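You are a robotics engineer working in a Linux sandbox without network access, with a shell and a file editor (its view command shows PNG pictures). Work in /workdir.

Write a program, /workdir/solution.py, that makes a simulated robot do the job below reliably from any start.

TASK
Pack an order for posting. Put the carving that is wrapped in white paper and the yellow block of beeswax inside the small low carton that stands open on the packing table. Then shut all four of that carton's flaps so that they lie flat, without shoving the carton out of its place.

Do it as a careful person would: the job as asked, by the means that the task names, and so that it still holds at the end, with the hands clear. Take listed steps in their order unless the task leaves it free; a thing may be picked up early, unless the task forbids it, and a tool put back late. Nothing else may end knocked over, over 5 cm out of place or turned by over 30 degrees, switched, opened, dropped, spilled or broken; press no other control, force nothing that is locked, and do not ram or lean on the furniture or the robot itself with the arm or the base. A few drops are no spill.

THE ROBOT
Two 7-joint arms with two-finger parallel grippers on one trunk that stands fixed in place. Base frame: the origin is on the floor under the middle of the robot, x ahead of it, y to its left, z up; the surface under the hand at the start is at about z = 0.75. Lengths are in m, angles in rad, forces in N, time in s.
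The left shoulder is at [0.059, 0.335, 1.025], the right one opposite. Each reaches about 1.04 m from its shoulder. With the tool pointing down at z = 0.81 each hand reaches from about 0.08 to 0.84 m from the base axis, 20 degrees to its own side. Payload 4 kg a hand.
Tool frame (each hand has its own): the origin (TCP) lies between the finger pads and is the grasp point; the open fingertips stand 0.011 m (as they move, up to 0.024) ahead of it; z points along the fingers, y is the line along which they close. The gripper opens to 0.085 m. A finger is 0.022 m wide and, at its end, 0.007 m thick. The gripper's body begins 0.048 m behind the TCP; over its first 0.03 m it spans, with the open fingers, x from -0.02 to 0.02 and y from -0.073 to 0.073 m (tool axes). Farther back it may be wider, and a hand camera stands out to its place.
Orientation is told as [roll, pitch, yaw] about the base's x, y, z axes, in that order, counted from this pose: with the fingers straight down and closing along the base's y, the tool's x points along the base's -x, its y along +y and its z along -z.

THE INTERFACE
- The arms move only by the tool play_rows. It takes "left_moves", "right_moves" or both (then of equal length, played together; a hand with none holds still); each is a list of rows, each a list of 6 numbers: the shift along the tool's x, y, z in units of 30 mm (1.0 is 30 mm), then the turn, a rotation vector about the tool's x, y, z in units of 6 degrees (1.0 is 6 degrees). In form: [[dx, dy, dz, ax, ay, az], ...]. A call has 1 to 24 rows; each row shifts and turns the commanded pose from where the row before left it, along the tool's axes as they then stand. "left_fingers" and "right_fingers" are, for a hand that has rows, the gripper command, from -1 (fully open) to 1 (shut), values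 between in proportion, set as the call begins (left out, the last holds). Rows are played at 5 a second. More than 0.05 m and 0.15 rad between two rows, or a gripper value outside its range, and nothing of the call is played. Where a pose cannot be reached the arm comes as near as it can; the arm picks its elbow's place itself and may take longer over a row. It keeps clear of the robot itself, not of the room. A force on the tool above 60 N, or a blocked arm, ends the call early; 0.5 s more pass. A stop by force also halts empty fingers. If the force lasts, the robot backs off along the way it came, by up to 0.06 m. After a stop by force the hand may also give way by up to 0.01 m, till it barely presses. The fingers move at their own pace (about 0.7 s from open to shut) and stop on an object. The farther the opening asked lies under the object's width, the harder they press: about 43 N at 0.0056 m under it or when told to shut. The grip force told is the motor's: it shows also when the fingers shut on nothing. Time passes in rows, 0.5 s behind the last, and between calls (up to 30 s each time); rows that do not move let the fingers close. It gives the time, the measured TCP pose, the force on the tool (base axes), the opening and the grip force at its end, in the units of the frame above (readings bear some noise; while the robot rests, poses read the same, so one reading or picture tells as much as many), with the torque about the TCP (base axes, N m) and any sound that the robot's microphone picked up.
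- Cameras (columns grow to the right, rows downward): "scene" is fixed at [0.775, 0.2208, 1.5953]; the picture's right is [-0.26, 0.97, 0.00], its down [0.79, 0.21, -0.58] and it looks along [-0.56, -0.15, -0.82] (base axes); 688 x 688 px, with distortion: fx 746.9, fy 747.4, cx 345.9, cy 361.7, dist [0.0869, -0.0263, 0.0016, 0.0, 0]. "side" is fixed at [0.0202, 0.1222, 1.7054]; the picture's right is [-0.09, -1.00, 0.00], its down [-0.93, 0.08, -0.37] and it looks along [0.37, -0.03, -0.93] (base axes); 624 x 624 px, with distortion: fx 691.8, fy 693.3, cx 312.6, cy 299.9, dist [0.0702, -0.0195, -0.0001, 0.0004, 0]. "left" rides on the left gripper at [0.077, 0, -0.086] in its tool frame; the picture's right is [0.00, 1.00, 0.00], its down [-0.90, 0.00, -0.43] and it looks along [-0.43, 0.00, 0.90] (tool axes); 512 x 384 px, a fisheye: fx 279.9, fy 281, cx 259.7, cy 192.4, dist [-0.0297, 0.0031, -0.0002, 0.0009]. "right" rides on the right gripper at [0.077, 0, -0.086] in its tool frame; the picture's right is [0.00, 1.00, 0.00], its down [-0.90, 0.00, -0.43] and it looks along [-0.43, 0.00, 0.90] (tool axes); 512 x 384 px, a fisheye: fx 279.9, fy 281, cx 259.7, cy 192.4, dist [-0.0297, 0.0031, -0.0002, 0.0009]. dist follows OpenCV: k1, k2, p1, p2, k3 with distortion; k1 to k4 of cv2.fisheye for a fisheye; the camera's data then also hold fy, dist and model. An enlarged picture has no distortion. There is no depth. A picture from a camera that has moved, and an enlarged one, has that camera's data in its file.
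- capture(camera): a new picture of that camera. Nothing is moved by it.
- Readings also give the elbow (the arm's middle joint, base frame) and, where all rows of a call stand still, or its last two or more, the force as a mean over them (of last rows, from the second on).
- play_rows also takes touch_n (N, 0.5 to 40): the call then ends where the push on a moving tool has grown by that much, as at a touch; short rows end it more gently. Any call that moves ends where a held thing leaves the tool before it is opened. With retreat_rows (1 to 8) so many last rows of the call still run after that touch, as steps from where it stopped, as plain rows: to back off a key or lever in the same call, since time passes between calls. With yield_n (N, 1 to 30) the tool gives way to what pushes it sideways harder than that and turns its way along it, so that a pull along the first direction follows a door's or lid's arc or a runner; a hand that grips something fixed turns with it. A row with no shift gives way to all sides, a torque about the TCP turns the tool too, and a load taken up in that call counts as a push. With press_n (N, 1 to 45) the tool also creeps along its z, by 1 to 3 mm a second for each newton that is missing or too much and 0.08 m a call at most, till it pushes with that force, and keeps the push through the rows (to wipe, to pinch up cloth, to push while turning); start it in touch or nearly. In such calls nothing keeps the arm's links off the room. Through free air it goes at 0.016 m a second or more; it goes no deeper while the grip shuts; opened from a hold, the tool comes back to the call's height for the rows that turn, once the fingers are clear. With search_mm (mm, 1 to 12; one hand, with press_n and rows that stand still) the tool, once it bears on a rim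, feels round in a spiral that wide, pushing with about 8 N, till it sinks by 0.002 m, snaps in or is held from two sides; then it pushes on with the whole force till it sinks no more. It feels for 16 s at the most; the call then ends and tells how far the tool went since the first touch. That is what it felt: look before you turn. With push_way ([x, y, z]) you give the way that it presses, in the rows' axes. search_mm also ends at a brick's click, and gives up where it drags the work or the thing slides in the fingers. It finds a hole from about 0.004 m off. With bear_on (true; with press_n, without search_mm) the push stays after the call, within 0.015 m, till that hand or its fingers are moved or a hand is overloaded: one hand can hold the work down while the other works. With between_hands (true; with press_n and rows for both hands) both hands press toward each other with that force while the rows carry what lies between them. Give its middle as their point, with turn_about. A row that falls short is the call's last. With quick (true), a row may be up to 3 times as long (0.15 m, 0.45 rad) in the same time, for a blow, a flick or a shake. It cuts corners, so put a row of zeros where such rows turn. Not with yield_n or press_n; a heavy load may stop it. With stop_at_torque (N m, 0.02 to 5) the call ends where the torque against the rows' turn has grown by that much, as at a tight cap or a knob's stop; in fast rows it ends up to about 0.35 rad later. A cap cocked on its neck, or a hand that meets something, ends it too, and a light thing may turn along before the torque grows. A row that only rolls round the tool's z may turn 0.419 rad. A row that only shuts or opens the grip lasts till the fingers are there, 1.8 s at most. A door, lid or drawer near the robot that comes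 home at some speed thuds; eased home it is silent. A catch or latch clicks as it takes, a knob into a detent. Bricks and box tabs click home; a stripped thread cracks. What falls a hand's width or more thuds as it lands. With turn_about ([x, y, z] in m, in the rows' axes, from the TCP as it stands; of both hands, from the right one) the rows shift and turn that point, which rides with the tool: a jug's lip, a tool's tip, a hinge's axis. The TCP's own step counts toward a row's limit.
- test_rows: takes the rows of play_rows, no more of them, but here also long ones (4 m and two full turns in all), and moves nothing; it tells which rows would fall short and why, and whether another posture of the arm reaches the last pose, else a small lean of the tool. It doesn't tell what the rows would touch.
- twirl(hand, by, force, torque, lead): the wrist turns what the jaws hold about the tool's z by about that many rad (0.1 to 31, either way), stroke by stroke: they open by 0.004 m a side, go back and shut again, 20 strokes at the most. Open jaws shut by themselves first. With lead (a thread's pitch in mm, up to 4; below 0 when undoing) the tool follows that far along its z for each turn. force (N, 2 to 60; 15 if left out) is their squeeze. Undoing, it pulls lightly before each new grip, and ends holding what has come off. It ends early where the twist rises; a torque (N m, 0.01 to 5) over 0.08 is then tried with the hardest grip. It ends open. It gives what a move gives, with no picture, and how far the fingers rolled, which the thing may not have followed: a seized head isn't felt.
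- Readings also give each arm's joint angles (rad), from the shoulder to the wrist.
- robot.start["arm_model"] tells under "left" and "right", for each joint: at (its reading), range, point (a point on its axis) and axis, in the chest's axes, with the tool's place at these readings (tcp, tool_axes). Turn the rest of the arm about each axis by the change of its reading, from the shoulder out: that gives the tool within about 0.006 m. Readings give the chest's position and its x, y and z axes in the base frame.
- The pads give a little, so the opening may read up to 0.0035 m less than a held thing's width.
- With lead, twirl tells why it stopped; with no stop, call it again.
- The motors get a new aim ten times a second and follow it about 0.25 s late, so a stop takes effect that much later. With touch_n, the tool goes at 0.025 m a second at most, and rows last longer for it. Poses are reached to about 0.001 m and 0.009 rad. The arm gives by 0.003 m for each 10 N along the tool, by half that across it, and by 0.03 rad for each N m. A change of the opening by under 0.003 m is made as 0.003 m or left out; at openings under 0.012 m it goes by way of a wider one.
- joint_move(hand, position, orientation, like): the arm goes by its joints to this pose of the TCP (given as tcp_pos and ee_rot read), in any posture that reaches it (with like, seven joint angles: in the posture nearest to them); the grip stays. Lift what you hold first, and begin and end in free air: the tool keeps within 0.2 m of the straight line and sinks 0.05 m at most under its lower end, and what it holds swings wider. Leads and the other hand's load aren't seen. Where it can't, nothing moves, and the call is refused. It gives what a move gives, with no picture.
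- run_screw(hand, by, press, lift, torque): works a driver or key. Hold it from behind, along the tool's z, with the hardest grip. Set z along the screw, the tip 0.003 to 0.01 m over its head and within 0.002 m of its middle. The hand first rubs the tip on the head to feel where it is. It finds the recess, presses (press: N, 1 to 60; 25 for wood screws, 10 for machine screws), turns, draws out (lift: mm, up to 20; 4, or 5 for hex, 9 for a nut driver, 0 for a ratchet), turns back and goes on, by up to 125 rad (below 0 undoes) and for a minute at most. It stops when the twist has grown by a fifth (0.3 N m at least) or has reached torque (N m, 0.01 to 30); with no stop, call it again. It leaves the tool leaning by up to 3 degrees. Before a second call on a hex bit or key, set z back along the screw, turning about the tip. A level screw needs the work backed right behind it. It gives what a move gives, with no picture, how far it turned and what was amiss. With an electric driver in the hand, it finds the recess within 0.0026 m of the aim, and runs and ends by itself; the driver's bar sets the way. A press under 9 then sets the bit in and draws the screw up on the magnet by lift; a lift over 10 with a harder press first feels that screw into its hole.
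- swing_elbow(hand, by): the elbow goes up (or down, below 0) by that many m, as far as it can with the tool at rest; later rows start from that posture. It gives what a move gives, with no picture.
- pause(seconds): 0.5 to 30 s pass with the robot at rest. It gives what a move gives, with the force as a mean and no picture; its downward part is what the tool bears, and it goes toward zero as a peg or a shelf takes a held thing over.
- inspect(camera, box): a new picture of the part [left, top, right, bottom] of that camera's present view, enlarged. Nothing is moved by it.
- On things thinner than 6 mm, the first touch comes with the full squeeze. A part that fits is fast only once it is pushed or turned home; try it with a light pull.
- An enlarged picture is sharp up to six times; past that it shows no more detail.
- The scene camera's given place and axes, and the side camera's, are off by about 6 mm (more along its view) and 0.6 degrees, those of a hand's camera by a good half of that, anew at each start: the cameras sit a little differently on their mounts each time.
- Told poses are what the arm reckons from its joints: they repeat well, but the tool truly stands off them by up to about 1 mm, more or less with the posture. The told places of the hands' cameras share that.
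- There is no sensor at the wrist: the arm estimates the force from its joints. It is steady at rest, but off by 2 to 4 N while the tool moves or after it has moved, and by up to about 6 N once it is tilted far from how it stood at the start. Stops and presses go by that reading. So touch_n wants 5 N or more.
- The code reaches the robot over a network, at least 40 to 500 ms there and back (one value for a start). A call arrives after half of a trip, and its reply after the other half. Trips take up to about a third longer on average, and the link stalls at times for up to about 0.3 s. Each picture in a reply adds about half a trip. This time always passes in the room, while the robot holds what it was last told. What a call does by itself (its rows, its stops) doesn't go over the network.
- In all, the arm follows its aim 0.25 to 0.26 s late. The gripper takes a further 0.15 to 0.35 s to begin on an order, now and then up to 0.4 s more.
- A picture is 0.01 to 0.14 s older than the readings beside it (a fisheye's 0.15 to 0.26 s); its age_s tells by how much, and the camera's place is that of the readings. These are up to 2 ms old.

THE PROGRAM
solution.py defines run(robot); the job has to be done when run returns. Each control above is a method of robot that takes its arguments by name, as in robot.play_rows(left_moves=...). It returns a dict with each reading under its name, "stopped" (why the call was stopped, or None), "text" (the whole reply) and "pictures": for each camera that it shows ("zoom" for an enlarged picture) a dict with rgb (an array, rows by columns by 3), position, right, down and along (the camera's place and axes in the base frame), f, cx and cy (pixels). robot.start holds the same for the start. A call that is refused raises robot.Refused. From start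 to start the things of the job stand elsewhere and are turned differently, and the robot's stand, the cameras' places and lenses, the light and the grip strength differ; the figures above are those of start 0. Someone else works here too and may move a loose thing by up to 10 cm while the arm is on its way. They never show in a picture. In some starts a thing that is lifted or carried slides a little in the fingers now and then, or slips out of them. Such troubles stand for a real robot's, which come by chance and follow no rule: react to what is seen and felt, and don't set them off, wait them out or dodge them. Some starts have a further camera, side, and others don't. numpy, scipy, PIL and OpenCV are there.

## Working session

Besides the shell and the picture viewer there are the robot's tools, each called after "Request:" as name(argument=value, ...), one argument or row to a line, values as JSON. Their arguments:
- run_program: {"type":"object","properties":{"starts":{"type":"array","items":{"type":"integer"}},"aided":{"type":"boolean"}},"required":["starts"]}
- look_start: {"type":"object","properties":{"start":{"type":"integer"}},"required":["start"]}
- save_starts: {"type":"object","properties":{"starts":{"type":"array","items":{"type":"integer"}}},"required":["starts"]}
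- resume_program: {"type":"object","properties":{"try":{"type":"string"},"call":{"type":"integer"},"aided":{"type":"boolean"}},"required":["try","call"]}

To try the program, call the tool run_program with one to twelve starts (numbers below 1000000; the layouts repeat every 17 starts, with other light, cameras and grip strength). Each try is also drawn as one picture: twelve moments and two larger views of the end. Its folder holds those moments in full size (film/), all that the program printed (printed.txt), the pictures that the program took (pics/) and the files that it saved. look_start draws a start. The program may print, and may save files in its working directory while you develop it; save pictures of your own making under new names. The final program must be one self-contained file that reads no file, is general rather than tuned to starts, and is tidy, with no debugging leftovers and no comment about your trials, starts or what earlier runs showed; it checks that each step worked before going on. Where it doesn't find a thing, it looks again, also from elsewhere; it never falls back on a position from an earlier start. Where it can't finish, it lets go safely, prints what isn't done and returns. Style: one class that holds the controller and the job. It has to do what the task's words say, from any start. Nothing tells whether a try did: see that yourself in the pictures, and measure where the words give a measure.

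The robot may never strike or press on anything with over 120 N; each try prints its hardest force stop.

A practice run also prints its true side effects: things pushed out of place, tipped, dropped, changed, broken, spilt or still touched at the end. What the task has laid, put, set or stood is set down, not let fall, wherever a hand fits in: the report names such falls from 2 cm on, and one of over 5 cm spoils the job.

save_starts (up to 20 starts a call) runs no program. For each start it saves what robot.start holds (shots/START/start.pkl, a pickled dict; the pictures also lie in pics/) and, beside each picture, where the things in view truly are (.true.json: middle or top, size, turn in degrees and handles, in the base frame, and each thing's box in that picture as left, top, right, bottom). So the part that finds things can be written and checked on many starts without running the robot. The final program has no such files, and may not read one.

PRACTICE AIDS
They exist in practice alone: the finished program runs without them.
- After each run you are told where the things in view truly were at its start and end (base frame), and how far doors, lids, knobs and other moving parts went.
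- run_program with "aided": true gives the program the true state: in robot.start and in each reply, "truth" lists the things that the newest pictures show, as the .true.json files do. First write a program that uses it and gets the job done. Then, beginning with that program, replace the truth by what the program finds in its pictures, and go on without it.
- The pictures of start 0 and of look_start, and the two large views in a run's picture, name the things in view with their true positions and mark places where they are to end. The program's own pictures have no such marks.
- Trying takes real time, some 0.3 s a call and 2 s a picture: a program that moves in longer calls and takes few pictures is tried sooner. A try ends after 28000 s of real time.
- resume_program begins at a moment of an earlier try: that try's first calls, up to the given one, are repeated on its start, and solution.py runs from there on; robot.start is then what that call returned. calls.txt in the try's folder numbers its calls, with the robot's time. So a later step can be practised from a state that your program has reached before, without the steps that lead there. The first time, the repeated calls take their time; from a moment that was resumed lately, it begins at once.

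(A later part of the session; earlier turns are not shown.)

View /workdir/runs/031_start227/film.png

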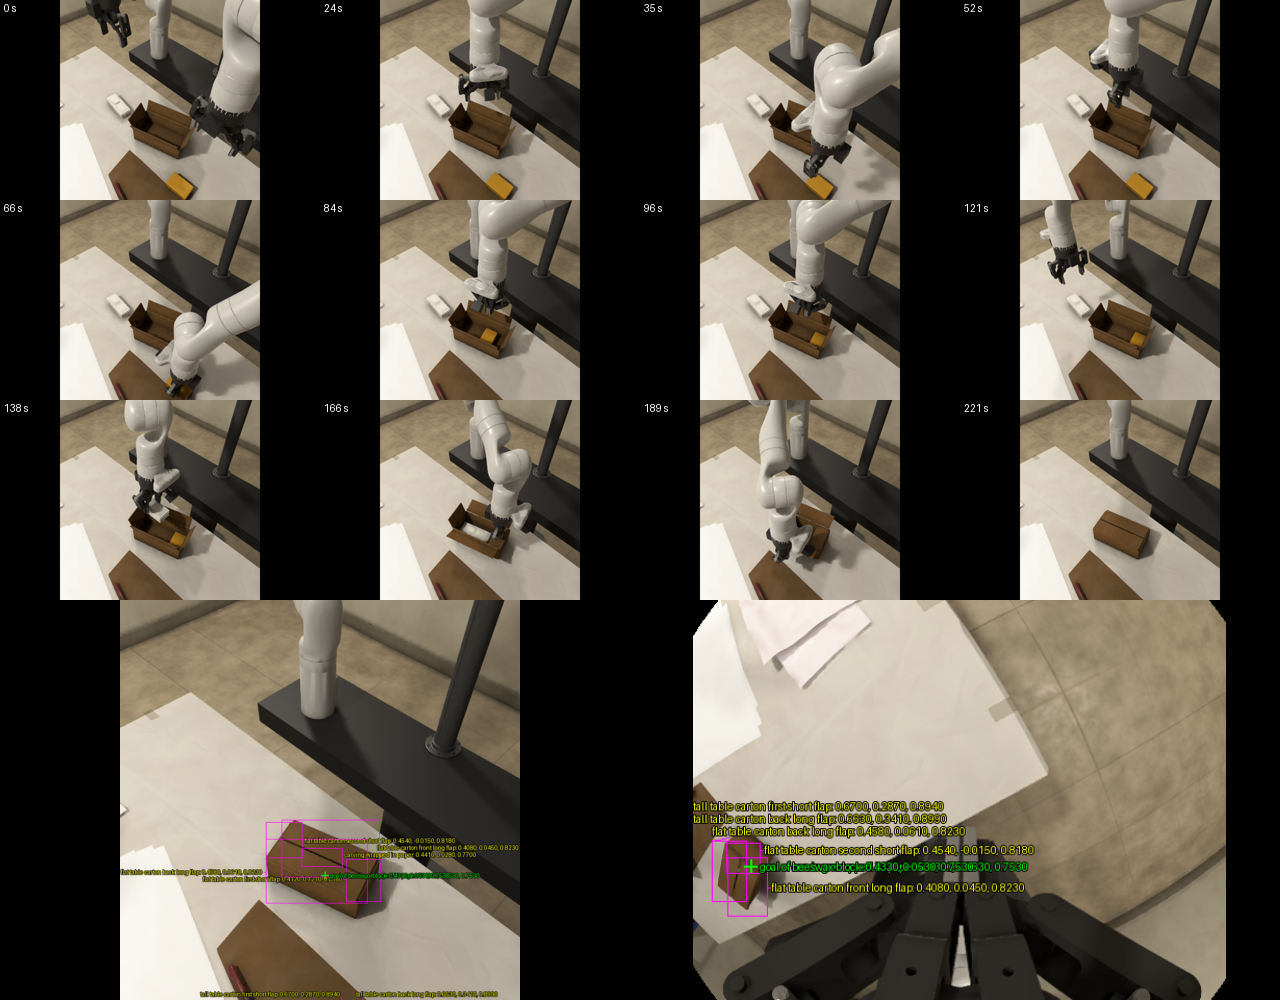

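Request:
run_program(
  starts=[232,233,234,235,236,237],
)

```text
start 232: the program ran to its end; ended at 232 s after 87 calls; force stops 0; side effects: none; picture: runs/032_start232/film.png
truly, at the start (base frame, m): carving wrapped in paper middle [0.546, -0.357, 0.766], turned -99.0 degrees; flat table carton top [0.497, -0.128, 0.753], turned -32.0 degrees; beeswax block middle [0.299, 0.259, 0.762], turned -85.0 degrees; flat table carton first short flap middle [0.41, -0.073, 0.841], turned to 110.0 degrees (shut 0.0, open 110.0); flat table carton second short flap middle [0.584, -0.183, 0.841], turned to 110.0 degrees (shut 0.0, open 110.0); flat table carton front long flap middle [0.466, -0.177, 0.846], turned to 110.0 degrees (shut 0.0, open 110.0); flat table carton back long flap middle [0.528, -0.079, 0.846], turned to 110.0 degrees (shut 0.0, open 110.0); flat table carton middle [0.497, -0.128, 0.783], turned -32.0 degrees; tall table carton first short flap middle [0.67, 0.287, 0.894], turned to -0.0 degrees (shut 0.0, open 110.0); tall table carton back long flap middle [0.663, 0.342, 0.899], turned to -0.0 degrees (shut 0.0, open 110.0); dark red pen middle [0.677, 0.113, 0.757], turned 78.0 degrees; tall table carton front long flap middle [0.719, 0.311, 0.899], turned to -0.0 degrees (shut 0.0, open 110.0); pale pink wrapping sheet middle [0.732, -0.43, 0.755], its own corners [[0.853, -0.498, 0.751], [0.843, -0.342, 0.763], [0.613, -0.361, 0.758], [0.623, -0.515, 0.756]], 100% lying open; tall table carton second short flap middle [0.712, 0.366, 0.894], turned to -0.0 degrees (shut 0.0, open 110.0); tall table carton middle [0.691, 0.326, 0.821], turned 62.0 degrees; pale pink wrapping sheet middle [0.754, -0.46, 0.764],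 its own corners [[0.819, -0.585, 0.764], [0.845, -0.356, 0.776], [0.688, -0.338, 0.781], [0.663, -0.565, 0.75]], 100% lying open
truly, at the end (base frame, m): carving wrapped in paper middle [0.52, -0.142, 0.77], turned 148.0 degrees; flat table carton top [0.497, -0.128, 0.753], turned -32.0 degrees; beeswax block middle [0.441, -0.093, 0.766], turned -121.0 degrees; flat table carton first short flap middle [0.437, -0.09, 0.818], turned to -0.0 degrees (shut 0.0, open 110.0); flat table carton second short flap middle [0.557, -0.165, 0.818], turned to -0.0 degrees (shut 0.0, open 110.0); flat table carton front long flap middle [0.484, -0.15, 0.823], turned to -0.0 degrees (shut 0.0, open 110.0); flat table carton back long flap middle [0.511, -0.106, 0.823], turned to -0.0 degrees (shut 0.0, open 110.0); tall table carton back long flap middle [0.663, 0.342, 0.899], turned to -0.0 degrees (shut 0.0, open 110.0); tall table carton first short flap middle [0.67, 0.287, 0.894], turned to -0.0 degrees (shut 0.0, open 110.0); tall table carton front long flap middle [0.719, 0.311, 0.899], turned to -0.0 degrees (shut 0.0, open 110.0)
truly, parts that move: flat table carton first short flap turns from 0 (shut) to 110 (open) degrees: 110 at the start, -0 to 110 on the way, -0 at the end; flat table carton second short flap turns from 0 (shut) to 110 (open) degrees: 110 at the start, -0 to 110 on the way, -0 at the end; flat table carton front long flap turns from 0 (shut) to 110 (open) degrees: 110 at the start, -0 to 151 on the way, -0 at the end; flat table carton back long flap turns from 0 (shut) to 110 (open) degrees: 110 at the start, -0 to 154 on the way, -0 at the end; tall table carton first short flap turns from 0 (shut) to 110 (open) degrees: -0 at the start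, -0 to -0 on the way, -0 at the end; tall table carton back long flap turns from 0 (shut) to 110 (open) degrees: -0 at the start, -0 to -0 on the way, -0 at the end; tall table carton front long flap turns from 0 (shut) to 110 (open) degrees: -0 at the start, -0 to -0 on the way, -0 at the end; tall table carton second short flap turns from 0 (shut) to 110 (open) degrees: -0 at the start, -0 to -0 on the way, -0 at the end
The beeswax and the carving are in the carton, and its four flaps are shut.

start 233: the program ran to its end; ended at 192 s after 88 calls; force stops 0; side effects: none; picture: runs/032_start233/film.png
truly, at the start (base frame, m): carving wrapped in paper middle [0.404, -0.303, 0.766], turned 22.0 degrees; flat table carton top [0.575, -0.206, 0.753], turned -75.0 degrees; beeswax block middle [0.373, 0.266, 0.762], turned -165.0 degrees; flat table carton first short flap middle [0.549, -0.106, 0.841], turned to 110.0 degrees (shut 0.0, open 110.0); flat table carton second short flap middle [0.601, -0.306, 0.841], turned to 110.0 degrees (shut 0.0, open 110.0); flat table carton front long flap middle [0.519, -0.221, 0.846], turned to 110.0 degrees (shut 0.0, open 110.0); flat table carton back long flap middle [0.631, -0.191, 0.846], turned to 110.0 degrees (shut 0.0, open 110.0); flat table carton middle [0.575, -0.206, 0.783], turned -75.0 degrees; pale pink wrapping sheet middle [0.782, -0.43, 0.755], its own corners [[0.903, -0.499, 0.751], [0.893, -0.343, 0.763], [0.662, -0.361, 0.758], [0.672, -0.515, 0.756]], 100% lying open; pale pink wrapping sheet middle [0.804, -0.461, 0.764], its own corners [[0.869, -0.585, 0.764], [0.895, -0.357, 0.776], [0.738, -0.338, 0.781], [0.713, -0.565, 0.75]], 100% lying open
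truly, at the end (base frame, m): carving wrapped in paper middle [0.581, -0.232, 0.77], turned -76.0 degrees; flat table carton top [0.576, -0.207, 0.753], turned -75.0 degrees; beeswax block middle [0.56, -0.144, 0.766], turned -166.0 degrees; flat table carton first short flap middle [0.558, -0.138, 0.818], turned to -0.0 degrees (shut 0.0, open 110.0); flat table carton second short flap middle [0.594, -0.275, 0.818], turned to -0.0 degrees (shut 0.0, open 110.0); flat table carton front long flap middle [0.551, -0.213, 0.823], turned to -0.0 degrees (shut 0.0, open 110.0); flat table carton back long flap middle [0.601, -0.2, 0.823], turned to -0.0 degrees (shut 0.0, open 110.0); tall table carton back long flap middle [0.713, 0.341, 0.899], turned to -0.0 degrees (shut 0.0, open 110.0); tall table carton second short flap middle [0.762, 0.365, 0.894], turned to -0.0 degrees (shut 0.0, open 110.0); tall table carton first short flap middle [0.72, 0.287, 0.894], turned to -0.0 degrees (shut 0.0, open 110.0)
truly, parts that move: flat table carton first short flap turns from 0 (shut) to 110 (open) degrees: 110 at the start, -0 to 110 on the way, -0 at the end; flat table carton second short flap turns from 0 (shut) to 110 (open) degrees: 110 at the start, -0 to 117.4 on the way, -0 at the end; flat table carton front long flap turns from 0 (shut) to 110 (open) degrees: 110 at the start, -0 to 153.6 on the way, -0 at the end; flat table carton back long flap turns from 0 (shut) to 110 (open) degrees: 110 at the start, -0 to 147.1 on the way, -0 at the end; tall table carton back long flap turns from 0 (shut) to 110 (open) degrees: -0 at the start, -0 to -0 on the way, -0 at the end; tall table carton first short flap turns from 0 (shut) to 110 (open) degrees: -0 at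 the start, -0 to -0 on the way, -0 at the end; tall table carton second short flap turns from 0 (shut) to 110 (open) degrees: -0 at the start, -0 to -0 on the way, -0 at the end; tall table carton front long flap turns from 0 (shut) to 110 (open) degrees: -0 at the start, -0 to -0 on the way, -0 at the end
The beeswax and the carving are in the carton, and its four flaps are shut.

start 234: the program ran to its end; ended at 194 s after 87 calls; force stops 0; side effects: none; picture: runs/032_start234/film.png
truly, at the start (base frame, m): carving wrapped in paper middle [0.534, -0.461, 0.766], turned -124.0 degrees; flat table carton top [0.554, -0.144, 0.753], turned 90.0 degrees; beeswax block middle [0.591, 0.366, 0.762], turned -61.0 degrees; flat table carton first short flap middle [0.554, -0.247, 0.841], turned to 110.0 degrees (shut 0.0, open 110.0); flat table carton second short flap middle [0.554, -0.041, 0.841], turned to 110.0 degrees (shut 0.0, open 110.0); flat table carton front long flap middle [0.612, -0.144, 0.846], turned to 110.0 degrees (shut 0.0, open 110.0); flat table carton back long flap middle [0.496, -0.144, 0.846], turned to 110.0 degrees (shut 0.0, open 110.0); flat table carton middle [0.554, -0.144, 0.783], turned 90.0 degrees; tall table carton first short flap middle [0.72, 0.287, 0.894], turned to -0.0 degrees (shut 0.0, open 110.0); tall table carton back long flap middle [0.713, 0.342, 0.899], turned to -0.0 degrees (shut 0.0, open 110.0); tall table carton front long flap middle [0.769, 0.311, 0.899], turned to -0.0 degrees (shut 0.0, open 110.0); dark red pen middle [0.727, 0.113, 0.757], turned 78.0 degrees; tall table carton second short flap middle [0.762, 0.366, 0.894], turned to -0.0 degrees (shut 0.0, open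 110.0)
truly, at the end (base frame, m): carving wrapped in paper middle [0.552, -0.171, 0.77], turned -90.0 degrees; flat table carton top [0.554, -0.144, 0.753], turned 90.0 degrees; beeswax block middle [0.554, -0.079, 0.766], turned -1.0 degrees; flat table carton first short flap middle [0.554, -0.215, 0.818], turned to -0.0 degrees (shut 0.0, open 110.0); flat table carton second short flap middle [0.554, -0.073, 0.818], turned to -0.0 degrees (shut 0.0, open 110.0); flat table carton front long flap middle [0.58, -0.144, 0.823], turned to -0.0 degrees (shut 0.0, open 110.0); flat table carton back long flap middle [0.528, -0.144, 0.823], turned to -0.0 degrees (shut 0.0, open 110.0); tall table carton back long flap middle [0.713, 0.342, 0.899], turned to -0.0 degrees (shut 0.0, open 110.0); tall table carton second short flap middle [0.762, 0.366, 0.894], turned to -0.0 degrees (shut 0.0, open 110.0); tall table carton first short flap middle [0.72, 0.287, 0.894], turned to -0.0 degrees (shut 0.0, open 110.0)
truly, parts that move: flat table carton first short flap turns from 0 (shut) to 110 (open) degrees: 110 at the start, -0 to 110 on the way, -0 at the end; flat table carton second short flap turns from 0 (shut) to 110 (open) degrees: 110 at the start, -0 to 110 on the way, -0 at the end; flat table carton front long flap turns from 0 (shut) to 110 (open) degrees: 110 at the start, -0 to 149.2 on the way, -0 at the end; flat table carton back long flap turns from 0 (shut) to 110 (open) degrees: 110 at the start, -0 to 153.1 on the way, -0 at the end; tall table carton first short flap turns from 0 (shut) to 110 (open) degrees: -0 at the start, -0 to -0 on the way, -0 at the end; tall table carton back long flap turns from 0 (shut) to 110 (open) degrees: -0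 at the start, -0 to -0 on the way, -0 at the end; tall table carton front long flap turns from 0 (shut) to 110 (open) degrees: -0 at the start, -0 to -0 on the way, -0 at the end; tall table carton second short flap turns from 0 (shut) to 110 (open) degrees: -0 at the start, -0 to -0 on the way, -0 at the end
The beeswax and the carving are in the carton, and its four flaps are shut.

start 235: the program ran to its end; ended at 200 s after 86 calls; force stops 0; side effects: none; picture: runs/032_start235/film.png
truly, at the start (base frame, m): carving wrapped in paper middle [0.509, -0.16, 0.766], turned -47.0 degrees; flat table carton top [0.414, 0.066, 0.753], turned 4.0 degrees; beeswax block middle [0.41, 0.464, 0.762], turned -94.0 degrees; flat table carton first short flap middle [0.311, 0.058, 0.841], turned to 110.0 degrees (shut 0.0, open 110.0); flat table carton second short flap middle [0.517, 0.074, 0.841], turned to 110.0 degrees (shut 0.0, open 110.0); flat table carton front long flap middle [0.418, 0.008, 0.846], turned to 110.0 degrees (shut 0.0, open 110.0); flat table carton back long flap middle [0.41, 0.124, 0.846], turned to 110.0 degrees (shut 0.0, open 110.0); flat table carton middle [0.414, 0.066, 0.783], turned 4.0 degrees; tall table carton first short flap middle [0.72, 0.337, 0.894], turned to -0.0 degrees (shut 0.0, open 110.0); tall table carton back long flap middle [0.713, 0.391, 0.899], turned to -0.0 degrees (shut 0.0, open 110.0); tall table carton front long flap middle [0.769, 0.361, 0.899], turned to -0.0 degrees (shut 0.0, open 110.0); tall table carton second short flap middle [0.762, 0.415, 0.894], turned to -0.0 degrees (shut 0.0, open 110.0); tall table carton middle [0.741, 0.376, 0.821], turned 61.0 degrees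; dark red pen middle [0.727, 0.163, 0.757], turned 78.0 degrees
truly, at the end (base frame, m): carving wrapped in paper middle [0.441, 0.066, 0.77], turned 4.0 degrees; flat table carton top [0.414, 0.066, 0.753], turned 4.0 degrees; beeswax block middle [0.35, 0.06, 0.766], turned 95.0 degrees; flat table carton first short flap middle [0.343, 0.061, 0.818], turned to -0.0 degrees (shut 0.0, open 110.0); flat table carton second short flap middle [0.485, 0.071, 0.818], turned to -0.0 degrees (shut 0.0, open 110.0); flat table carton front long flap middle [0.416, 0.04, 0.823], turned to -0.0 degrees (shut 0.0, open 110.0); flat table carton back long flap middle [0.412, 0.092, 0.823], turned to -0.0 degrees (shut 0.0, open 110.0); tall table carton back long flap middle [0.713, 0.391, 0.899], turned to -0.0 degrees (shut 0.0, open 110.0); tall table carton first short flap middle [0.72, 0.337, 0.894], turned to -0.0 degrees (shut 0.0, open 110.0); tall table carton second short flap middle [0.762, 0.415, 0.894], turned to -0.0 degrees (shut 0.0, open 110.0); tall table carton front long flap middle [0.769, 0.361, 0.899], turned to -0.0 degrees (shut 0.0, open 110.0)
truly, parts that move: flat table carton first short flap turns from 0 (shut) to 110 (open) degrees: 110 at the start, -0 to 110 on the way, -0 at the end; flat table carton second short flap turns from 0 (shut) to 110 (open) degrees: 110 at the start, -0 to 110 on the way, -0 at the end; flat table carton front long flap turns from 0 (shut) to 110 (open) degrees: 110 at the start, -0 to 154.1 on the way, -0 at the end; flat table carton back long flap turns from 0 (shut) to 110 (open) degrees: 110 at the start, -0 to 145.7 on the way, -0 at the end; tall table carton first short flap turns from 0 (shut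) to 110 (open) degrees: -0 at the start, -0 to -0 on the way, -0 at the end; tall table carton back long flap turns from 0 (shut) to 110 (open) degrees: -0 at the start, -0 to -0 on the way, -0 at the end; tall table carton front long flap turns from 0 (shut) to 110 (open) degrees: -0 at the start, -0 to -0 on the way, -0 at the end; tall table carton second short flap turns from 0 (shut) to 110 (open) degrees: -0 at the start, -0 to -0 on the way, -0 at the end
The beeswax and the carving are in the carton, and its four flaps are shut.

start 236: the program ran to its end; ended at 213 s after 87 calls; force stops 0; side effects: none; picture: runs/032_start236/film.png
truly, at the start (base frame, m): carving wrapped in paper middle [0.389, -0.315, 0.766], turned -161.0 degrees; flat table carton top [0.331, -0.122, 0.753], turned 95.0 degrees; beeswax block middle [0.359, 0.081, 0.762], turned 11.0 degrees; flat table carton first short flap middle [0.34, -0.225, 0.841], turned to 110.0 degrees (shut 0.0, open 110.0); flat table carton second short flap middle [0.322, -0.019, 0.841], turned to 110.0 degrees (shut 0.0, open 110.0); flat table carton front long flap middle [0.389, -0.117, 0.846], turned to 110.0 degrees (shut 0.0, open 110.0); flat table carton back long flap middle [0.273, -0.127, 0.846], turned to 110.0 degrees (shut 0.0, open 110.0); flat table carton middle [0.331, -0.122, 0.783], turned 95.0 degrees; tall table carton first short flap middle [0.67, 0.237, 0.894], turned to -0.0 degrees (shut 0.0, open 110.0); dark red pen middle [0.677, 0.063, 0.757], turned 78.0 degrees; pale pink wrapping sheet middle [0.732, -0.48, 0.755], its own corners [[0.853, -0.549, 0.751], [0.843, -0.393, 0.763], [0.612, -0.411, 0.758], [0.622, -0.565, 0.756]],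 100% lying open; pale pink wrapping sheet middle [0.754, -0.511, 0.764], its own corners [[0.819, -0.635, 0.764], [0.845, -0.407, 0.776], [0.688, -0.388, 0.781], [0.663, -0.615, 0.75]], 100% lying open; tall table carton back long flap middle [0.663, 0.291, 0.899], turned to -0.0 degrees (shut 0.0, open 110.0)
truly, at the end (base frame, m): carving wrapped in paper middle [0.333, -0.149, 0.77], turned -85.0 degrees; flat table carton top [0.332, -0.122, 0.753], turned 95.0 degrees; beeswax block middle [0.325, -0.058, 0.766], turned 4.0 degrees; flat table carton first short flap middle [0.338, -0.193, 0.818], turned to -0.0 degrees (shut 0.0, open 110.0); flat table carton second short flap middle [0.325, -0.051, 0.818], turned to -0.0 degrees (shut 0.0, open 110.0); flat table carton front long flap middle [0.358, -0.12, 0.823], turned to -0.0 degrees (shut 0.0, open 110.0); flat table carton back long flap middle [0.306, -0.125, 0.823], turned to -0.0 degrees (shut 0.0, open 110.0); tall table carton back long flap middle [0.663, 0.291, 0.899], turned to -0.0 degrees (shut 0.0, open 110.0)
truly, parts that move: flat table carton first short flap turns from 0 (shut) to 110 (open) degrees: 110 at the start, -0 to 110 on the way, -0 at the end; flat table carton second short flap turns from 0 (shut) to 110 (open) degrees: 110 at the start, -0 to 110 on the way, -0 at the end; flat table carton front long flap turns from 0 (shut) to 110 (open) degrees: 110 at the start, -0 to 151.7 on the way, -0 at the end; flat table carton back long flap turns from 0 (shut) to 110 (open) degrees: 110 at the start, -0 to 153.9 on the way, -0 at the end; tall table carton first short flap turns from 0 (shut) to 110 (open) degrees: -0 at the start, -0 to -0 on the way, -0 at the end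; tall table carton back long flap turns from 0 (shut) to 110 (open) degrees: -0 at the start, -0 to -0 on the way, -0 at the end; tall table carton second short flap turns from 0 (shut) to 110 (open) degrees: -0 at the start, -0 to -0 on the way, -0 at the end; tall table carton front long flap turns from 0 (shut) to 110 (open) degrees: -0 at the start, -0 to -0 on the way, -0 at the end
The beeswax and the carving are in the carton, and its four flaps are shut.

start 237: the program ran to its end; ended at 220 s after 86 calls; force stops 0; side effects: none; picture: runs/032_start237/film.png
truly, at the start (base frame, m): carving wrapped in paper middle [0.365, -0.29, 0.766], turned 128.0 degrees; flat table carton top [0.4, 0.033, 0.753], turned 22.0 degrees; beeswax block middle [0.36, 0.253, 0.762], turned 173.0 degrees; flat table carton first short flap middle [0.304, -0.005, 0.841], turned to 110.0 degrees (shut 0.0, open 110.0); flat table carton second short flap middle [0.496, 0.071, 0.841], turned to 110.0 degrees (shut 0.0, open 110.0); flat table carton front long flap middle [0.421, -0.021, 0.846], turned to 110.0 degrees (shut 0.0, open 110.0); flat table carton back long flap middle [0.379, 0.087, 0.846], turned to 110.0 degrees (shut 0.0, open 110.0); tall table carton first short flap middle [0.62, 0.237, 0.894], turned to -0.0 degrees (shut 0.0, open 110.0); tall table carton back long flap middle [0.613, 0.291, 0.899], turned to -0.0 degrees (shut 0.0, open 110.0); flat table carton middle [0.4, 0.033, 0.783], turned 22.0 degrees; tall table carton front long flap middle [0.669, 0.261, 0.899], turned to -0.0 degrees (shut 0.0, open 110.0); tall table carton second short flap middle [0.662, 0.315, 0.894], turned to -0.0 degrees (shut 0.0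, open 110.0); tall table carton middle [0.641, 0.276, 0.821], turned 61.0 degrees; dark red pen middle [0.627, 0.063, 0.757], turned 78.0 degrees; white wrapping sheet middle [0.747, -0.119, 0.751], its own corners [[0.817, -0.359, 0.751], [0.936, 0.044, 0.751], [0.677, 0.121, 0.752], [0.558, -0.282, 0.75]], 100% lying open; white wrapping sheet middle [0.756, -0.128, 0.751], its own corners [[0.836, -0.364, 0.751], [0.938, 0.043, 0.751], [0.676, 0.108, 0.751], [0.574, -0.299, 0.75]], 100% lying open
truly, at the end (base frame, m): carving wrapped in paper middle [0.424, 0.042, 0.77], turned -159.0 degrees; flat table carton top [0.4, 0.033, 0.753], turned 21.0 degrees; beeswax block middle [0.339, 0.008, 0.766], turned 112.0 degrees; flat table carton first short flap middle [0.334, 0.007, 0.818], turned to -0.0 degrees (shut 0.0, open 110.0); flat table carton second short flap middle [0.466, 0.059, 0.818], turned to -0.0 degrees (shut 0.0, open 110.0); flat table carton front long flap middle [0.41, 0.009, 0.823], turned to -0.0 degrees (shut 0.0, open 110.0); flat table carton back long flap middle [0.391, 0.057, 0.823], turned to -0.0 degrees (shut 0.0, open 110.0); tall table carton back long flap middle [0.613, 0.291, 0.899], turned to -0.0 degrees (shut 0.0, open 110.0); tall table carton second short flap middle [0.662, 0.315, 0.894], turned to -0.0 degrees (shut 0.0, open 110.0); tall table carton first short flap middle [0.62, 0.237, 0.894], turned to -0.0 degrees (shut 0.0, open 110.0); tall table carton front long flap middle [0.669, 0.261, 0.899], turned to -0.0 degrees (shut 0.0, open 110.0); pale pink wrapping sheet middle [0.682, -0.48, 0.755], its own corners [[0.803, -0.549, 0.751], [0.793, -0.393, 0.763], [0.562, -0.411, 0.758], [0.572, -0.565, 0.756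]], 100% lying open; pale pink wrapping sheet middle [0.704, -0.511, 0.764], its own corners [[0.769, -0.635, 0.764], [0.795, -0.407, 0.776], [0.638, -0.388, 0.781], [0.613, -0.615, 0.75]], 100% lying open
truly, parts that move: flat table carton first short flap turns from 0 (shut) to 110 (open) degrees: 110 at the start, -0 to 110 on the way, -0 at the end; flat table carton second short flap turns from 0 (shut) to 110 (open) degrees: 110 at the start, -0 to 110 on the way, -0 at the end; flat table carton front long flap turns from 0 (shut) to 110 (open) degrees: 110 at the start, -0 to 152.3 on the way, -0 at the end; flat table carton back long flap turns from 0 (shut) to 110 (open) degrees: 110 at the start, -0 to 151.3 on the way, -0 at the end; tall table carton first short flap turns from 0 (shut) to 110 (open) degrees: -0 at the start, -0 to -0 on the way, -0 at the end; tall table carton back long flap turns from 0 (shut) to 110 (open) degrees: -0 at the start, -0 to -0 on the way, -0 at the end; tall table carton front long flap turns from 0 (shut) to 110 (open) degrees: -0 at the start, -0 to -0 on the way, -0 at the end; tall table carton second short flap turns from 0 (shut) to 110 (open) degrees: -0 at the start, -0 to -0 on the way, -0 at the end
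The beeswax and the carving are in the carton, and its four flaps are shut.
```

```bash
cd /workdir && ls runs/031_start227/pics/*.png | sed -n 5,22p | xargs -n1 basename | tr '\n' ' '; sed -n 14,40p runs/031_start227/calls.txt | tr '\n' ';'; python3 -c "
from PIL import Image, ImageDraw
import glob,os
fs=[f for f in sorted(glob.glob('runs/031_start227/pics/*_left.png')) if not os.path.basename(f).startswith('000')][1:10]
W=Image.new('RGB',(384*3,288*3))
for i,f in enumerate(fs):
    im=Image.open(f).convert('RGB').resize((384,288)); ImageDraw.Draw(im).text((30,5),os.path.basename(f),fill='red'); W.paste(im,(384*(i%3),288*(i//3)))
W.save('dev/t.png')"
```

```text
005_left.png 006_right.png 009_left.png 012_left.png 014_left.png 016_left.png 022_left.png 030_left.png 032_left.png 037_left.png 044_left.png 051_left.png 063_left.png 067_right.png 069_right.png 072_right.png 077_right.png 085_right.png 14 36.2 s play_rows;15 41.2 s play_rows;16 41.3 s capture;17 44.7 s play_rows;18 46.6 s play_rows;19 48.2 s play_rows;20 49.6 s play_rows;21 51.6 s play_rows;22 51.7 s capture;23 53.7 s play_rows;24 53.8 s capture;25 55.2 s play_rows;26 56.2 s play_rows;27 61.1 s play_rows;28 61.2 s capture;29 64.6 s play_rows;30 66.5 s play_rows;31 68.2 s play_rows;32 71.6 s play_rows;33 71.7 s capture;34 72.8 s play_rows;35 78.8 s play_rows;36 80.0 s play_rows;37 81.8 s play_rows;38 82.7 s play_rows;39 82.8 s capture;40 84.4 s play_rows;
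```

View /workdir/dev/t.png

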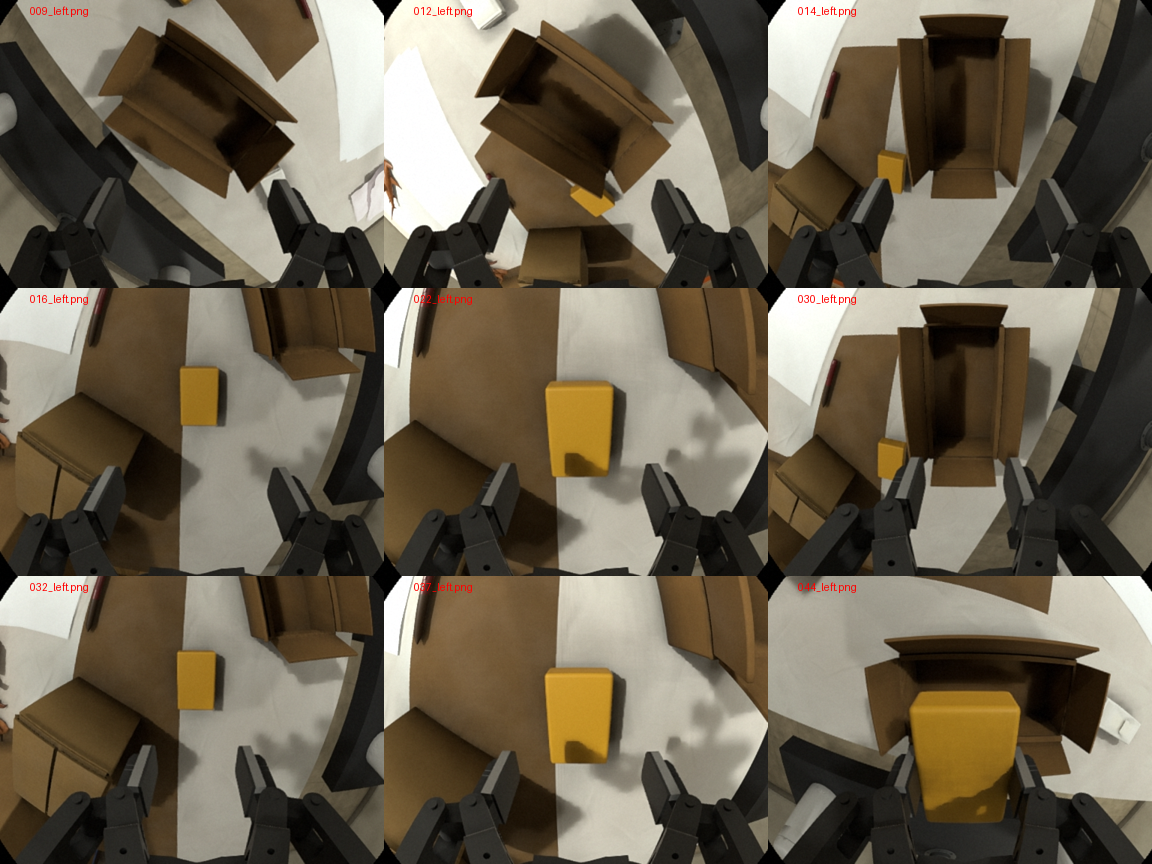

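Request:
run_program(
  starts=[238,239,240,241,242],
)

```text
start 238: the program ran to its end; ended at 282 s after 105 calls; force stops 0; side effects: none; picture: runs/033_start238/film.png
truly, at the start (base frame, m): carving wrapped in paper middle [0.299, -0.065, 0.766], turned 88.0 degrees; flat table carton top [0.425, 0.07, 0.753], turned -3.0 degrees; beeswax block middle [0.438, 0.402, 0.762], turned 38.0 degrees; flat table carton first short flap middle [0.322, 0.075, 0.841], turned to 110.0 degrees (shut 0.0, open 110.0); flat table carton second short flap middle [0.528, 0.065, 0.841], turned to 110.0 degrees (shut 0.0, open 110.0); flat table carton front long flap middle [0.422, 0.012, 0.846], turned to 110.0 degrees (shut 0.0, open 110.0); flat table carton back long flap middle [0.428, 0.128, 0.846], turned to 110.0 degrees (shut 0.0, open 110.0); tall table carton first short flap middle [0.62, 0.287, 0.894], turned to -0.0 degrees (shut 0.0, open 110.0); tall table carton back long flap middle [0.613, 0.342, 0.899], turned to -0.0 degrees (shut 0.0, open 110.0); tall table carton front long flap middle [0.669, 0.311, 0.899], turned to -0.0 degrees (shut 0.0, open 110.0); tall table carton second short flap middle [0.662, 0.366, 0.894], turned to -0.0 degrees (shut 0.0, open 110.0); tall table carton middle [0.641, 0.326, 0.821], turned 62.0 degrees; flat table carton middle [0.425, 0.07, 0.783], turned -3.0 degrees; dark red pen middle [0.627, 0.113, 0.757], turned 78.0 degrees
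truly, at the end (base frame, m): carving wrapped in paper middle [0.447, 0.069, 0.77], turned -2.0 degrees; flat table carton top [0.425, 0.071, 0.753], turned -3.0 degrees; beeswax block middle [0.36, 0.074, 0.766], turned -92.0 degrees; flat table carton first short flap middle [0.354, 0.074, 0.818], turned to -0.0 degrees (shut 0.0, open 110.0); flat table carton second short flap middle [0.496, 0.067, 0.818], turned to -0.0 degrees (shut 0.0, open 110.0); flat table carton front long flap middle [0.424, 0.045, 0.823], turned to -0.0 degrees (shut 0.0, open 110.0); flat table carton back long flap middle [0.427, 0.097, 0.823], turned to -0.0 degrees (shut 0.0, open 110.0); tall table carton back long flap middle [0.613, 0.342, 0.899], turned to -0.0 degrees (shut 0.0, open 110.0); tall table carton second short flap middle [0.662, 0.366, 0.894], turned to -0.0 degrees (shut 0.0, open 110.0); tall table carton first short flap middle [0.62, 0.287, 0.894], turned to -0.0 degrees (shut 0.0, open 110.0); tall table carton front long flap middle [0.669, 0.311, 0.899], turned to -0.0 degrees (shut 0.0, open 110.0); tall table carton middle [0.641, 0.326, 0.821], turned 62.0 degrees; pale pink wrapping sheet middle [0.704, -0.46, 0.764], its own corners [[0.769, -0.585, 0.764], [0.795, -0.356, 0.776], [0.638, -0.338, 0.781], [0.613, -0.565, 0.75]], 100% lying open
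truly, parts that move: flat table carton first short flap turns from 0 (shut) to 110 (open) degrees: 110 at the start, -0 to 110 on the way, -0 at the end; flat table carton second short flap turns from 0 (shut) to 110 (open) degrees: 110 at the start, -0 to 110 on the way, -0 at the end; flat table carton front long flap turns from 0 (shut) to 110 (open) degrees: 110 at the start, -0 to 152.9 on the way, -0 at the end; flat table carton back long flap turns from 0 (shut) to 110 (open) degrees: 110 at the start, -0 to 147.8 on the way, -0 at the end; tall table carton first short flap turns from 0 (shut) to 110 (open) degrees: -0 at the start, -0 to -0 on the way, -0 at the end; tall table carton back long flap turns from 0 (shut) to 110 (open) degrees: -0 at the start, -0 to -0 on the way, -0 at the end; tall table carton front long flap turns from 0 (shut) to 110 (open) degrees: -0 at the start, -0 to -0 on the way, -0 at the end; tall table carton second short flap turns from 0 (shut) to 110 (open) degrees: -0 at the start, -0 to -0 on the way, -0 at the end
The beeswax and the carving are in the carton, and its four flaps are shut.

start 239: the program ran to its end; ended at 203 s after 86 calls; force stops 0; side effects: none; picture: runs/033_start239/film.png
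truly, at the start (base frame, m): carving wrapped in paper middle [0.57, -0.169, 0.766], turned 82.0 degrees; flat table carton top [0.427, 0.085, 0.753], turned -13.0 degrees; beeswax block middle [0.434, 0.475, 0.762], turned -44.0 degrees; flat table carton first short flap middle [0.326, 0.108, 0.841], turned to 110.0 degrees (shut 0.0, open 110.0); flat table carton second short flap middle [0.528, 0.062, 0.841], turned to 110.0 degrees (shut 0.0, open 110.0); flat table carton front long flap middle [0.414, 0.028, 0.846], turned to 110.0 degrees (shut 0.0, open 110.0); flat table carton back long flap middle [0.44, 0.142, 0.846], turned to 110.0 degrees (shut 0.0, open 110.0); tall table carton first short flap middle [0.67, 0.337, 0.894], turned to -0.0 degrees (shut 0.0, open 110.0); tall table carton back long flap middle [0.663, 0.391, 0.899], turned to -0.0 degrees (shut 0.0, open 110.0); tall table carton front long flap middle [0.719, 0.361, 0.899], turned to -0.0 degrees (shut 0.0, open 110.0); tall table carton second short flap middle [0.712, 0.415, 0.894], turned to -0.0 degrees (shut 0.0, open 110.0); flat table carton middle [0.427, 0.085, 0.783], turned -13.0 degrees; tall table carton middle [0.691, 0.376, 0.821], turned 61.0 degrees; dark red pen middle [0.677, 0.163, 0.757], turned 78.0 degrees
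truly, at the end (base frame, m): carving wrapped in paper middle [0.451, 0.082, 0.77], turned -13.0 degrees; flat table carton top [0.428, 0.086, 0.753], turned -13.0 degrees; beeswax block middle [0.362, 0.101, 0.766], turned -102.0 degrees; flat table carton first short flap middle [0.358, 0.101, 0.818], turned to -0.0 degrees (shut 0.0, open 110.0); flat table carton second short flap middle [0.497, 0.07, 0.818], turned to -0.0 degrees (shut 0.0, open 110.0); flat table carton front long flap middle [0.422, 0.06, 0.823], turned to -0.0 degrees (shut 0.0, open 110.0); flat table carton back long flap middle [0.433, 0.111, 0.823], turned to -0.0 degrees (shut 0.0, open 110.0); tall table carton back long flap middle [0.663, 0.391, 0.899], turned to -0.0 degrees (shut 0.0, open 110.0); tall table carton second short flap middle [0.712, 0.415, 0.894], turned to -0.0 degrees (shut 0.0, open 110.0); tall table carton first short flap middle [0.67, 0.337, 0.894], turned to -0.0 degrees (shut 0.0, open 110.0); tall table carton front long flap middle [0.719, 0.361, 0.899], turned to -0.0 degrees (shut 0.0, open 110.0); tall table carton middle [0.691, 0.376, 0.821], turned 61.0 degrees
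truly, parts that move: flat table carton first short flap turns from 0 (shut) to 110 (open) degrees: 110 at the start, -0 to 110 on the way, -0 at the end; flat table carton second short flap turns from 0 (shut) to 110 (open) degrees: 110 at the start, -0 to 110 on the way, -0 at the end; flat table carton front long flap turns from 0 (shut) to 110 (open) degrees: 110 at the start, -0 to 148.4 on the way, -0 at the end; flat table carton back long flap turns from 0 (shut) to 110 (open) degrees: 110 at the start, -0 to 153.8 on the way, -0 at the end; tall table carton first short flap turns from 0 (shut) to 110 (open) degrees: -0 at the start, -0 to -0 on the way, -0 at the end; tall table carton back long flap turns from 0 (shut) to 110 (open) degrees: -0 at the start, -0 to -0 on the way, -0 at the end; tall table carton front long flap turns from 0 (shut) to 110 (open) degrees: -0 at the start, -0 to -0 on the way, -0 at the end; tall table carton second short flap turns from 0 (shut) to 110 (open) degrees: -0 at the start, -0 to -0 on the way, -0 at the end
The beeswax and the carving are in the carton, and its four flaps are shut.

start 240: the program ran to its end; ended at 216 s after 87 calls; force stops 0; side effects: none; picture: runs/033_start240/film.png
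truly, at the start (base frame, m): carving wrapped in paper middle [0.521, -0.233, 0.766], turned -91.0 degrees; flat table carton top [0.37, -0.005, 0.753], turned -22.0 degrees; beeswax block middle [0.442, 0.383, 0.762], turned 148.0 degrees; flat table carton first short flap middle [0.274, 0.033, 0.841], turned to 110.0 degrees (shut 0.0, open 110.0); flat table carton second short flap middle [0.466, -0.043, 0.841], turned to 110.0 degrees (shut 0.0, open 110.0); flat table carton front long flap middle [0.349, -0.059, 0.846], turned to 110.0 degrees (shut 0.0, open 110.0); flat table carton back long flap middle [0.391, 0.049, 0.846], turned to 110.0 degrees (shut 0.0, open 110.0); flat table carton middle [0.37, -0.005, 0.783], turned -22.0 degrees; tall table carton first short flap middle [0.62, 0.337, 0.894], turned to -0.0 degrees (shut 0.0, open 110.0); tall table carton back long flap middle [0.613, 0.391, 0.899], turned to -0.0 degrees (shut 0.0, open 110.0); tall table carton front long flap middle [0.669, 0.361, 0.899], turned to -0.0 degrees (shut 0.0, open 110.0); tall table carton second short flap middle [0.662, 0.415, 0.894], turned to -0.0 degrees (shut 0.0, open 110.0); dark red pen middle [0.627, 0.163, 0.757], turned 78.0 degrees; tall table carton middle [0.641, 0.376, 0.821], turned 61.0 degrees
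truly, at the end (base frame, m): carving wrapped in paper middle [0.394, -0.013, 0.77], turned 157.0 degrees; flat table carton top [0.37, -0.005, 0.753], turned -22.0 degrees; beeswax block middle [0.309, 0.02, 0.766], turned 69.0 degrees; flat table carton first short flap middle [0.304, 0.021, 0.818], turned to -0.0 degrees (shut 0.0, open 110.0); flat table carton second short flap middle [0.436, -0.031, 0.818], turned to -0.0 degrees (shut 0.0, open 110.0); flat table carton front long flap middle [0.361, -0.029, 0.823], turned to -0.0 degrees (shut 0.0, open 110.0); flat table carton back long flap middle [0.38, 0.019, 0.823], turned to -0.0 degrees (shut 0.0, open 110.0); tall table carton back long flap middle [0.613, 0.391, 0.899], turned to -0.0 degrees (shut 0.0, open 110.0); tall table carton second short flap middle [0.662, 0.415, 0.894], turned to -0.0 degrees (shut 0.0, open 110.0); tall table carton first short flap middle [0.62, 0.337, 0.894], turned to -0.0 degrees (shut 0.0, open 110.0); tall table carton front long flap middle [0.669, 0.361, 0.899], turned to -0.0 degrees (shut 0.0, open 110.0); tall table carton middle [0.641, 0.376, 0.821], turned 61.0 degrees
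truly, parts that move: flat table carton first short flap turns from 0 (shut) to 110 (open) degrees: 110 at the start, -0 to 110 on the way, -0 at the end; flat table carton second short flap turns from 0 (shut) to 110 (open) degrees: 110 at the start, -0 to 110 on the way, -0 at the end; flat table carton front long flap turns from 0 (shut) to 110 (open) degrees: 110 at the start, -0 to 150.9 on the way, -0 at the end; flat table carton back long flap turns from 0 (shut) to 110 (open) degrees: 110 at the start, -0 to 154.1 on the way, -0 at the end; tall table carton first short flap turns from 0 (shut) to 110 (open) degrees: -0 at the start, -0 to -0 on the way, -0 at the end; tall table carton back long flap turns from 0 (shut) to 110 (open) degrees: -0 at the start, -0 to -0 on the way, -0 at the end; tall table carton front long flap turns from 0 (shut) to 110 (open) degrees: -0 at the start, -0 to -0 on the way, -0 at the end; tall table carton second short flap turns from 0 (shut) to 110 (open) degrees: -0 at the start, -0 to -0 on the way, -0 at the end
The beeswax and the carving are in the carton, and its four flaps are shut.

start 241: the program ran to its end; ended at 235 s after 101 calls; force stops 0; side effects: none; picture: runs/033_start241/film.png
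truly, at the start (base frame, m): carving wrapped in paper middle [0.366, -0.318, 0.766], turned 16.0 degrees; flat table carton top [0.407, -0.064, 0.753], turned -146.0 degrees; beeswax block middle [0.309, 0.285, 0.762], turned 106.0 degrees; flat table carton first short flap middle [0.492, -0.006, 0.841], turned to 110.0 degrees (shut 0.0, open 110.0); flat table carton second short flap middle [0.322, -0.122, 0.841], turned to 110.0 degrees (shut 0.0, open 110.0); flat table carton front long flap middle [0.374, -0.016, 0.846], turned to 110.0 degrees (shut 0.0, open 110.0); flat table carton back long flap middle [0.44, -0.112, 0.846], turned to 110.0 degrees (shut 0.0, open 110.0); tall table carton first short flap middle [0.67, 0.287, 0.894], turned to -0.0 degrees (shut 0.0, open 110.0); flat table carton middle [0.407, -0.064, 0.783], turned -146.0 degrees; tall table carton back long flap middle [0.663, 0.342, 0.899], turned to -0.0 degrees (shut 0.0, open 110.0); tall table carton front long flap middle [0.719, 0.311, 0.899], turned to -0.0 degrees (shut 0.0, open 110.0); dark red pen middle [0.677, 0.113, 0.757], turned 78.0 degrees; tall table carton second short flap middle [0.712, 0.366, 0.894], turned to -0.0 degrees (shut 0.0, open 110.0); tall table carton middle [0.691, 0.326, 0.821], turned 62.0 degrees
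truly, at the end (base frame, m): carving wrapped in paper middle [0.429, -0.049, 0.77], turned 34.0 degrees; flat table carton top [0.407, -0.064, 0.753], turned -146.0 degrees; beeswax block middle [0.353, -0.101, 0.766], turned 125.0 degrees; flat table carton first short flap middle [0.466, -0.024, 0.818], turned to -0.0 degrees (shut 0.0, open 110.0); flat table carton second short flap middle [0.349, -0.104, 0.818], turned to -0.0 degrees (shut 0.0, open 110.0); flat table carton front long flap middle [0.393, -0.042, 0.823], turned to -0.0 degrees (shut 0.0, open 110.0); flat table carton back long flap middle [0.422, -0.085, 0.823], turned to -0.0 degrees (shut 0.0, open 110.0); tall table carton back long flap middle [0.663, 0.342, 0.899], turned to -0.0 degrees (shut 0.0, open 110.0); tall table carton second short flap middle [0.712, 0.366, 0.894], turned to -0.0 degrees (shut 0.0, open 110.0); tall table carton first short flap middle [0.67, 0.287, 0.894], turned to -0.0 degrees (shut 0.0, open 110.0); tall table carton front long flap middle [0.719, 0.311, 0.899], turned to -0.0 degrees (shut 0.0, open 110.0)
truly, parts that move: flat table carton first short flap turns from 0 (shut) to 110 (open) degrees: 110 at the start, -0 to 110 on the way, -0 at the end; flat table carton second short flap turns from 0 (shut) to 110 (open) degrees: 110 at the start, -0 to 110.1 on the way, -0 at the end; flat table carton front long flap turns from 0 (shut) to 110 (open) degrees: 110 at the start, -0 to 151.8 on the way, -0 at the end; flat table carton back long flap turns from 0 (shut) to 110 (open) degrees: 110 at the start, -0 to 151.5 on the way, -0 at the end; tall table carton first short flap turns from 0 (shut) to 110 (open) degrees: -0 at the start, -0 to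 -0 on the way, -0 at the end; tall table carton back long flap turns from 0 (shut) to 110 (open) degrees: -0 at the start, -0 to -0 on the way, -0 at the end; tall table carton front long flap turns from 0 (shut) to 110 (open) degrees: -0 at the start, -0 to -0 on the way, -0 at the end; tall table carton second short flap turns from 0 (shut) to 110 (open) degrees: -0 at the start, -0 to -0 on the way, -0 at the end
The beeswax and the carving are in the carton, and its four flaps are shut.

start 242: the program ran to its end; ended at 207 s after 86 calls; force stops 0; side effects: none; picture: runs/033_start242/film.png
truly, at the start (base frame, m): carving wrapped in paper middle [0.447, -0.455, 0.766], turned -9.0 degrees; flat table carton top [0.418, 0.026, 0.753], turned 8.0 degrees; beeswax block middle [0.498, 0.187, 0.762], turned 156.0 degrees; flat table carton first short flap middle [0.316, 0.013, 0.841], turned to 110.0 degrees (shut 0.0, open 110.0); flat table carton second short flap middle [0.52, 0.04, 0.841], turned to 110.0 degrees (shut 0.0, open 110.0); flat table carton front long flap middle [0.426, -0.032, 0.846], turned to 110.0 degrees (shut 0.0, open 110.0); flat table carton back long flap middle [0.41, 0.084, 0.846], turned to 110.0 degrees (shut 0.0, open 110.0); tall table carton first short flap middle [0.67, 0.237, 0.894], turned to -0.0 degrees (shut 0.0, open 110.0); tall table carton back long flap middle [0.663, 0.292, 0.899], turned to -0.0 degrees (shut 0.0, open 110.0); flat table carton middle [0.418, 0.026, 0.783], turned 8.0 degrees; tall table carton front long flap middle [0.719, 0.261, 0.899], turned to -0.0 degrees (shut 0.0, open 110.0); tall table carton second short flap middle [0.712, 0.316, 0.894], turned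 to -0.0 degrees (shut 0.0, open 110.0); tall table carton middle [0.691, 0.276, 0.821], turned 62.0 degrees; dark red pen middle [0.677, 0.063, 0.757], turned 78.0 degrees
truly, at the end (base frame, m): carving wrapped in paper middle [0.443, 0.028, 0.77], turned 8.0 degrees; flat table carton top [0.419, 0.026, 0.753], turned 7.0 degrees; beeswax block middle [0.354, 0.018, 0.766], turned 98.0 degrees; flat table carton first short flap middle [0.348, 0.017, 0.818], turned to -0.0 degrees (shut 0.0, open 110.0); flat table carton second short flap middle [0.489, 0.035, 0.818], turned to -0.0 degrees (shut 0.0, open 110.0); flat table carton front long flap middle [0.422, 0.0, 0.823], turned to -0.0 degrees (shut 0.0, open 110.0); flat table carton back long flap middle [0.415, 0.052, 0.823], turned to -0.0 degrees (shut 0.0, open 110.0); tall table carton back long flap middle [0.663, 0.292, 0.899], turned to -0.0 degrees (shut 0.0, open 110.0); tall table carton second short flap middle [0.712, 0.316, 0.894], turned to -0.0 degrees (shut 0.0, open 110.0); tall table carton first short flap middle [0.67, 0.237, 0.894], turned to -0.0 degrees (shut 0.0, open 110.0)
truly, parts that move: flat table carton first short flap turns from 0 (shut) to 110 (open) degrees: 110 at the start, -0 to 110 on the way, -0 at the end; flat table carton second short flap turns from 0 (shut) to 110 (open) degrees: 110 at the start, -0 to 110 on the way, -0 at the end; flat table carton front long flap turns from 0 (shut) to 110 (open) degrees: 110 at the start, -0 to 154.4 on the way, -0 at the end; flat table carton back long flap turns from 0 (shut) to 110 (open) degrees: 110 at the start, -0 to 153.6 on the way, -0 at the end; tall table carton first short flap turns from 0 (shut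) to 110 (open) degrees: -0 at the start, -0 to -0 on the way, -0 at the end; tall table carton back long flap turns from 0 (shut) to 110 (open) degrees: -0 at the start, -0 to -0 on the way, -0 at the end; tall table carton front long flap turns from 0 (shut) to 110 (open) degrees: -0 at the start, -0 to -0 on the way, -0 at the end; tall table carton second short flap turns from 0 (shut) to 110 (open) degrees: -0 at the start, -0 to -0 on the way, -0 at the end
The beeswax and the carving are in the carton, and its four flaps are shut.
```

```bash
cd /workdir && cmp solution.py dev/core_v8.py && cmp solution.py runs/033_start242/solution.py && echo same; grep -nE "open\(|truth|pickle|import " solution.py; python3 -c "
from PIL import Image, ImageDraw
import glob,os
runs=['031_start226','031_start230','033_start238','033_start241']
w,h=200,150
W=Image.new('RGB',(w*9,h*8))
for r,run in enumerate(runs):
    fs=[f for f in sorted(glob.glob('runs/%s/pics/*.png'%run)) if not os.path.basename(f).startswith('000')][4:22]
    for i,f in enumerate(fs):
        im=Image.open(f).convert('RGB').resize((w,h)); ImageDraw.Draw(im).text((14,3),run[-3:]+' '+os.path.basename(f)[:-4],fill='red'); W.paste(im,(w*(i%9),h*(2*r+i//9)))
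W.save('dev/t.png')"
```

```text
same
6:import cv2
7:import numpy as np
```

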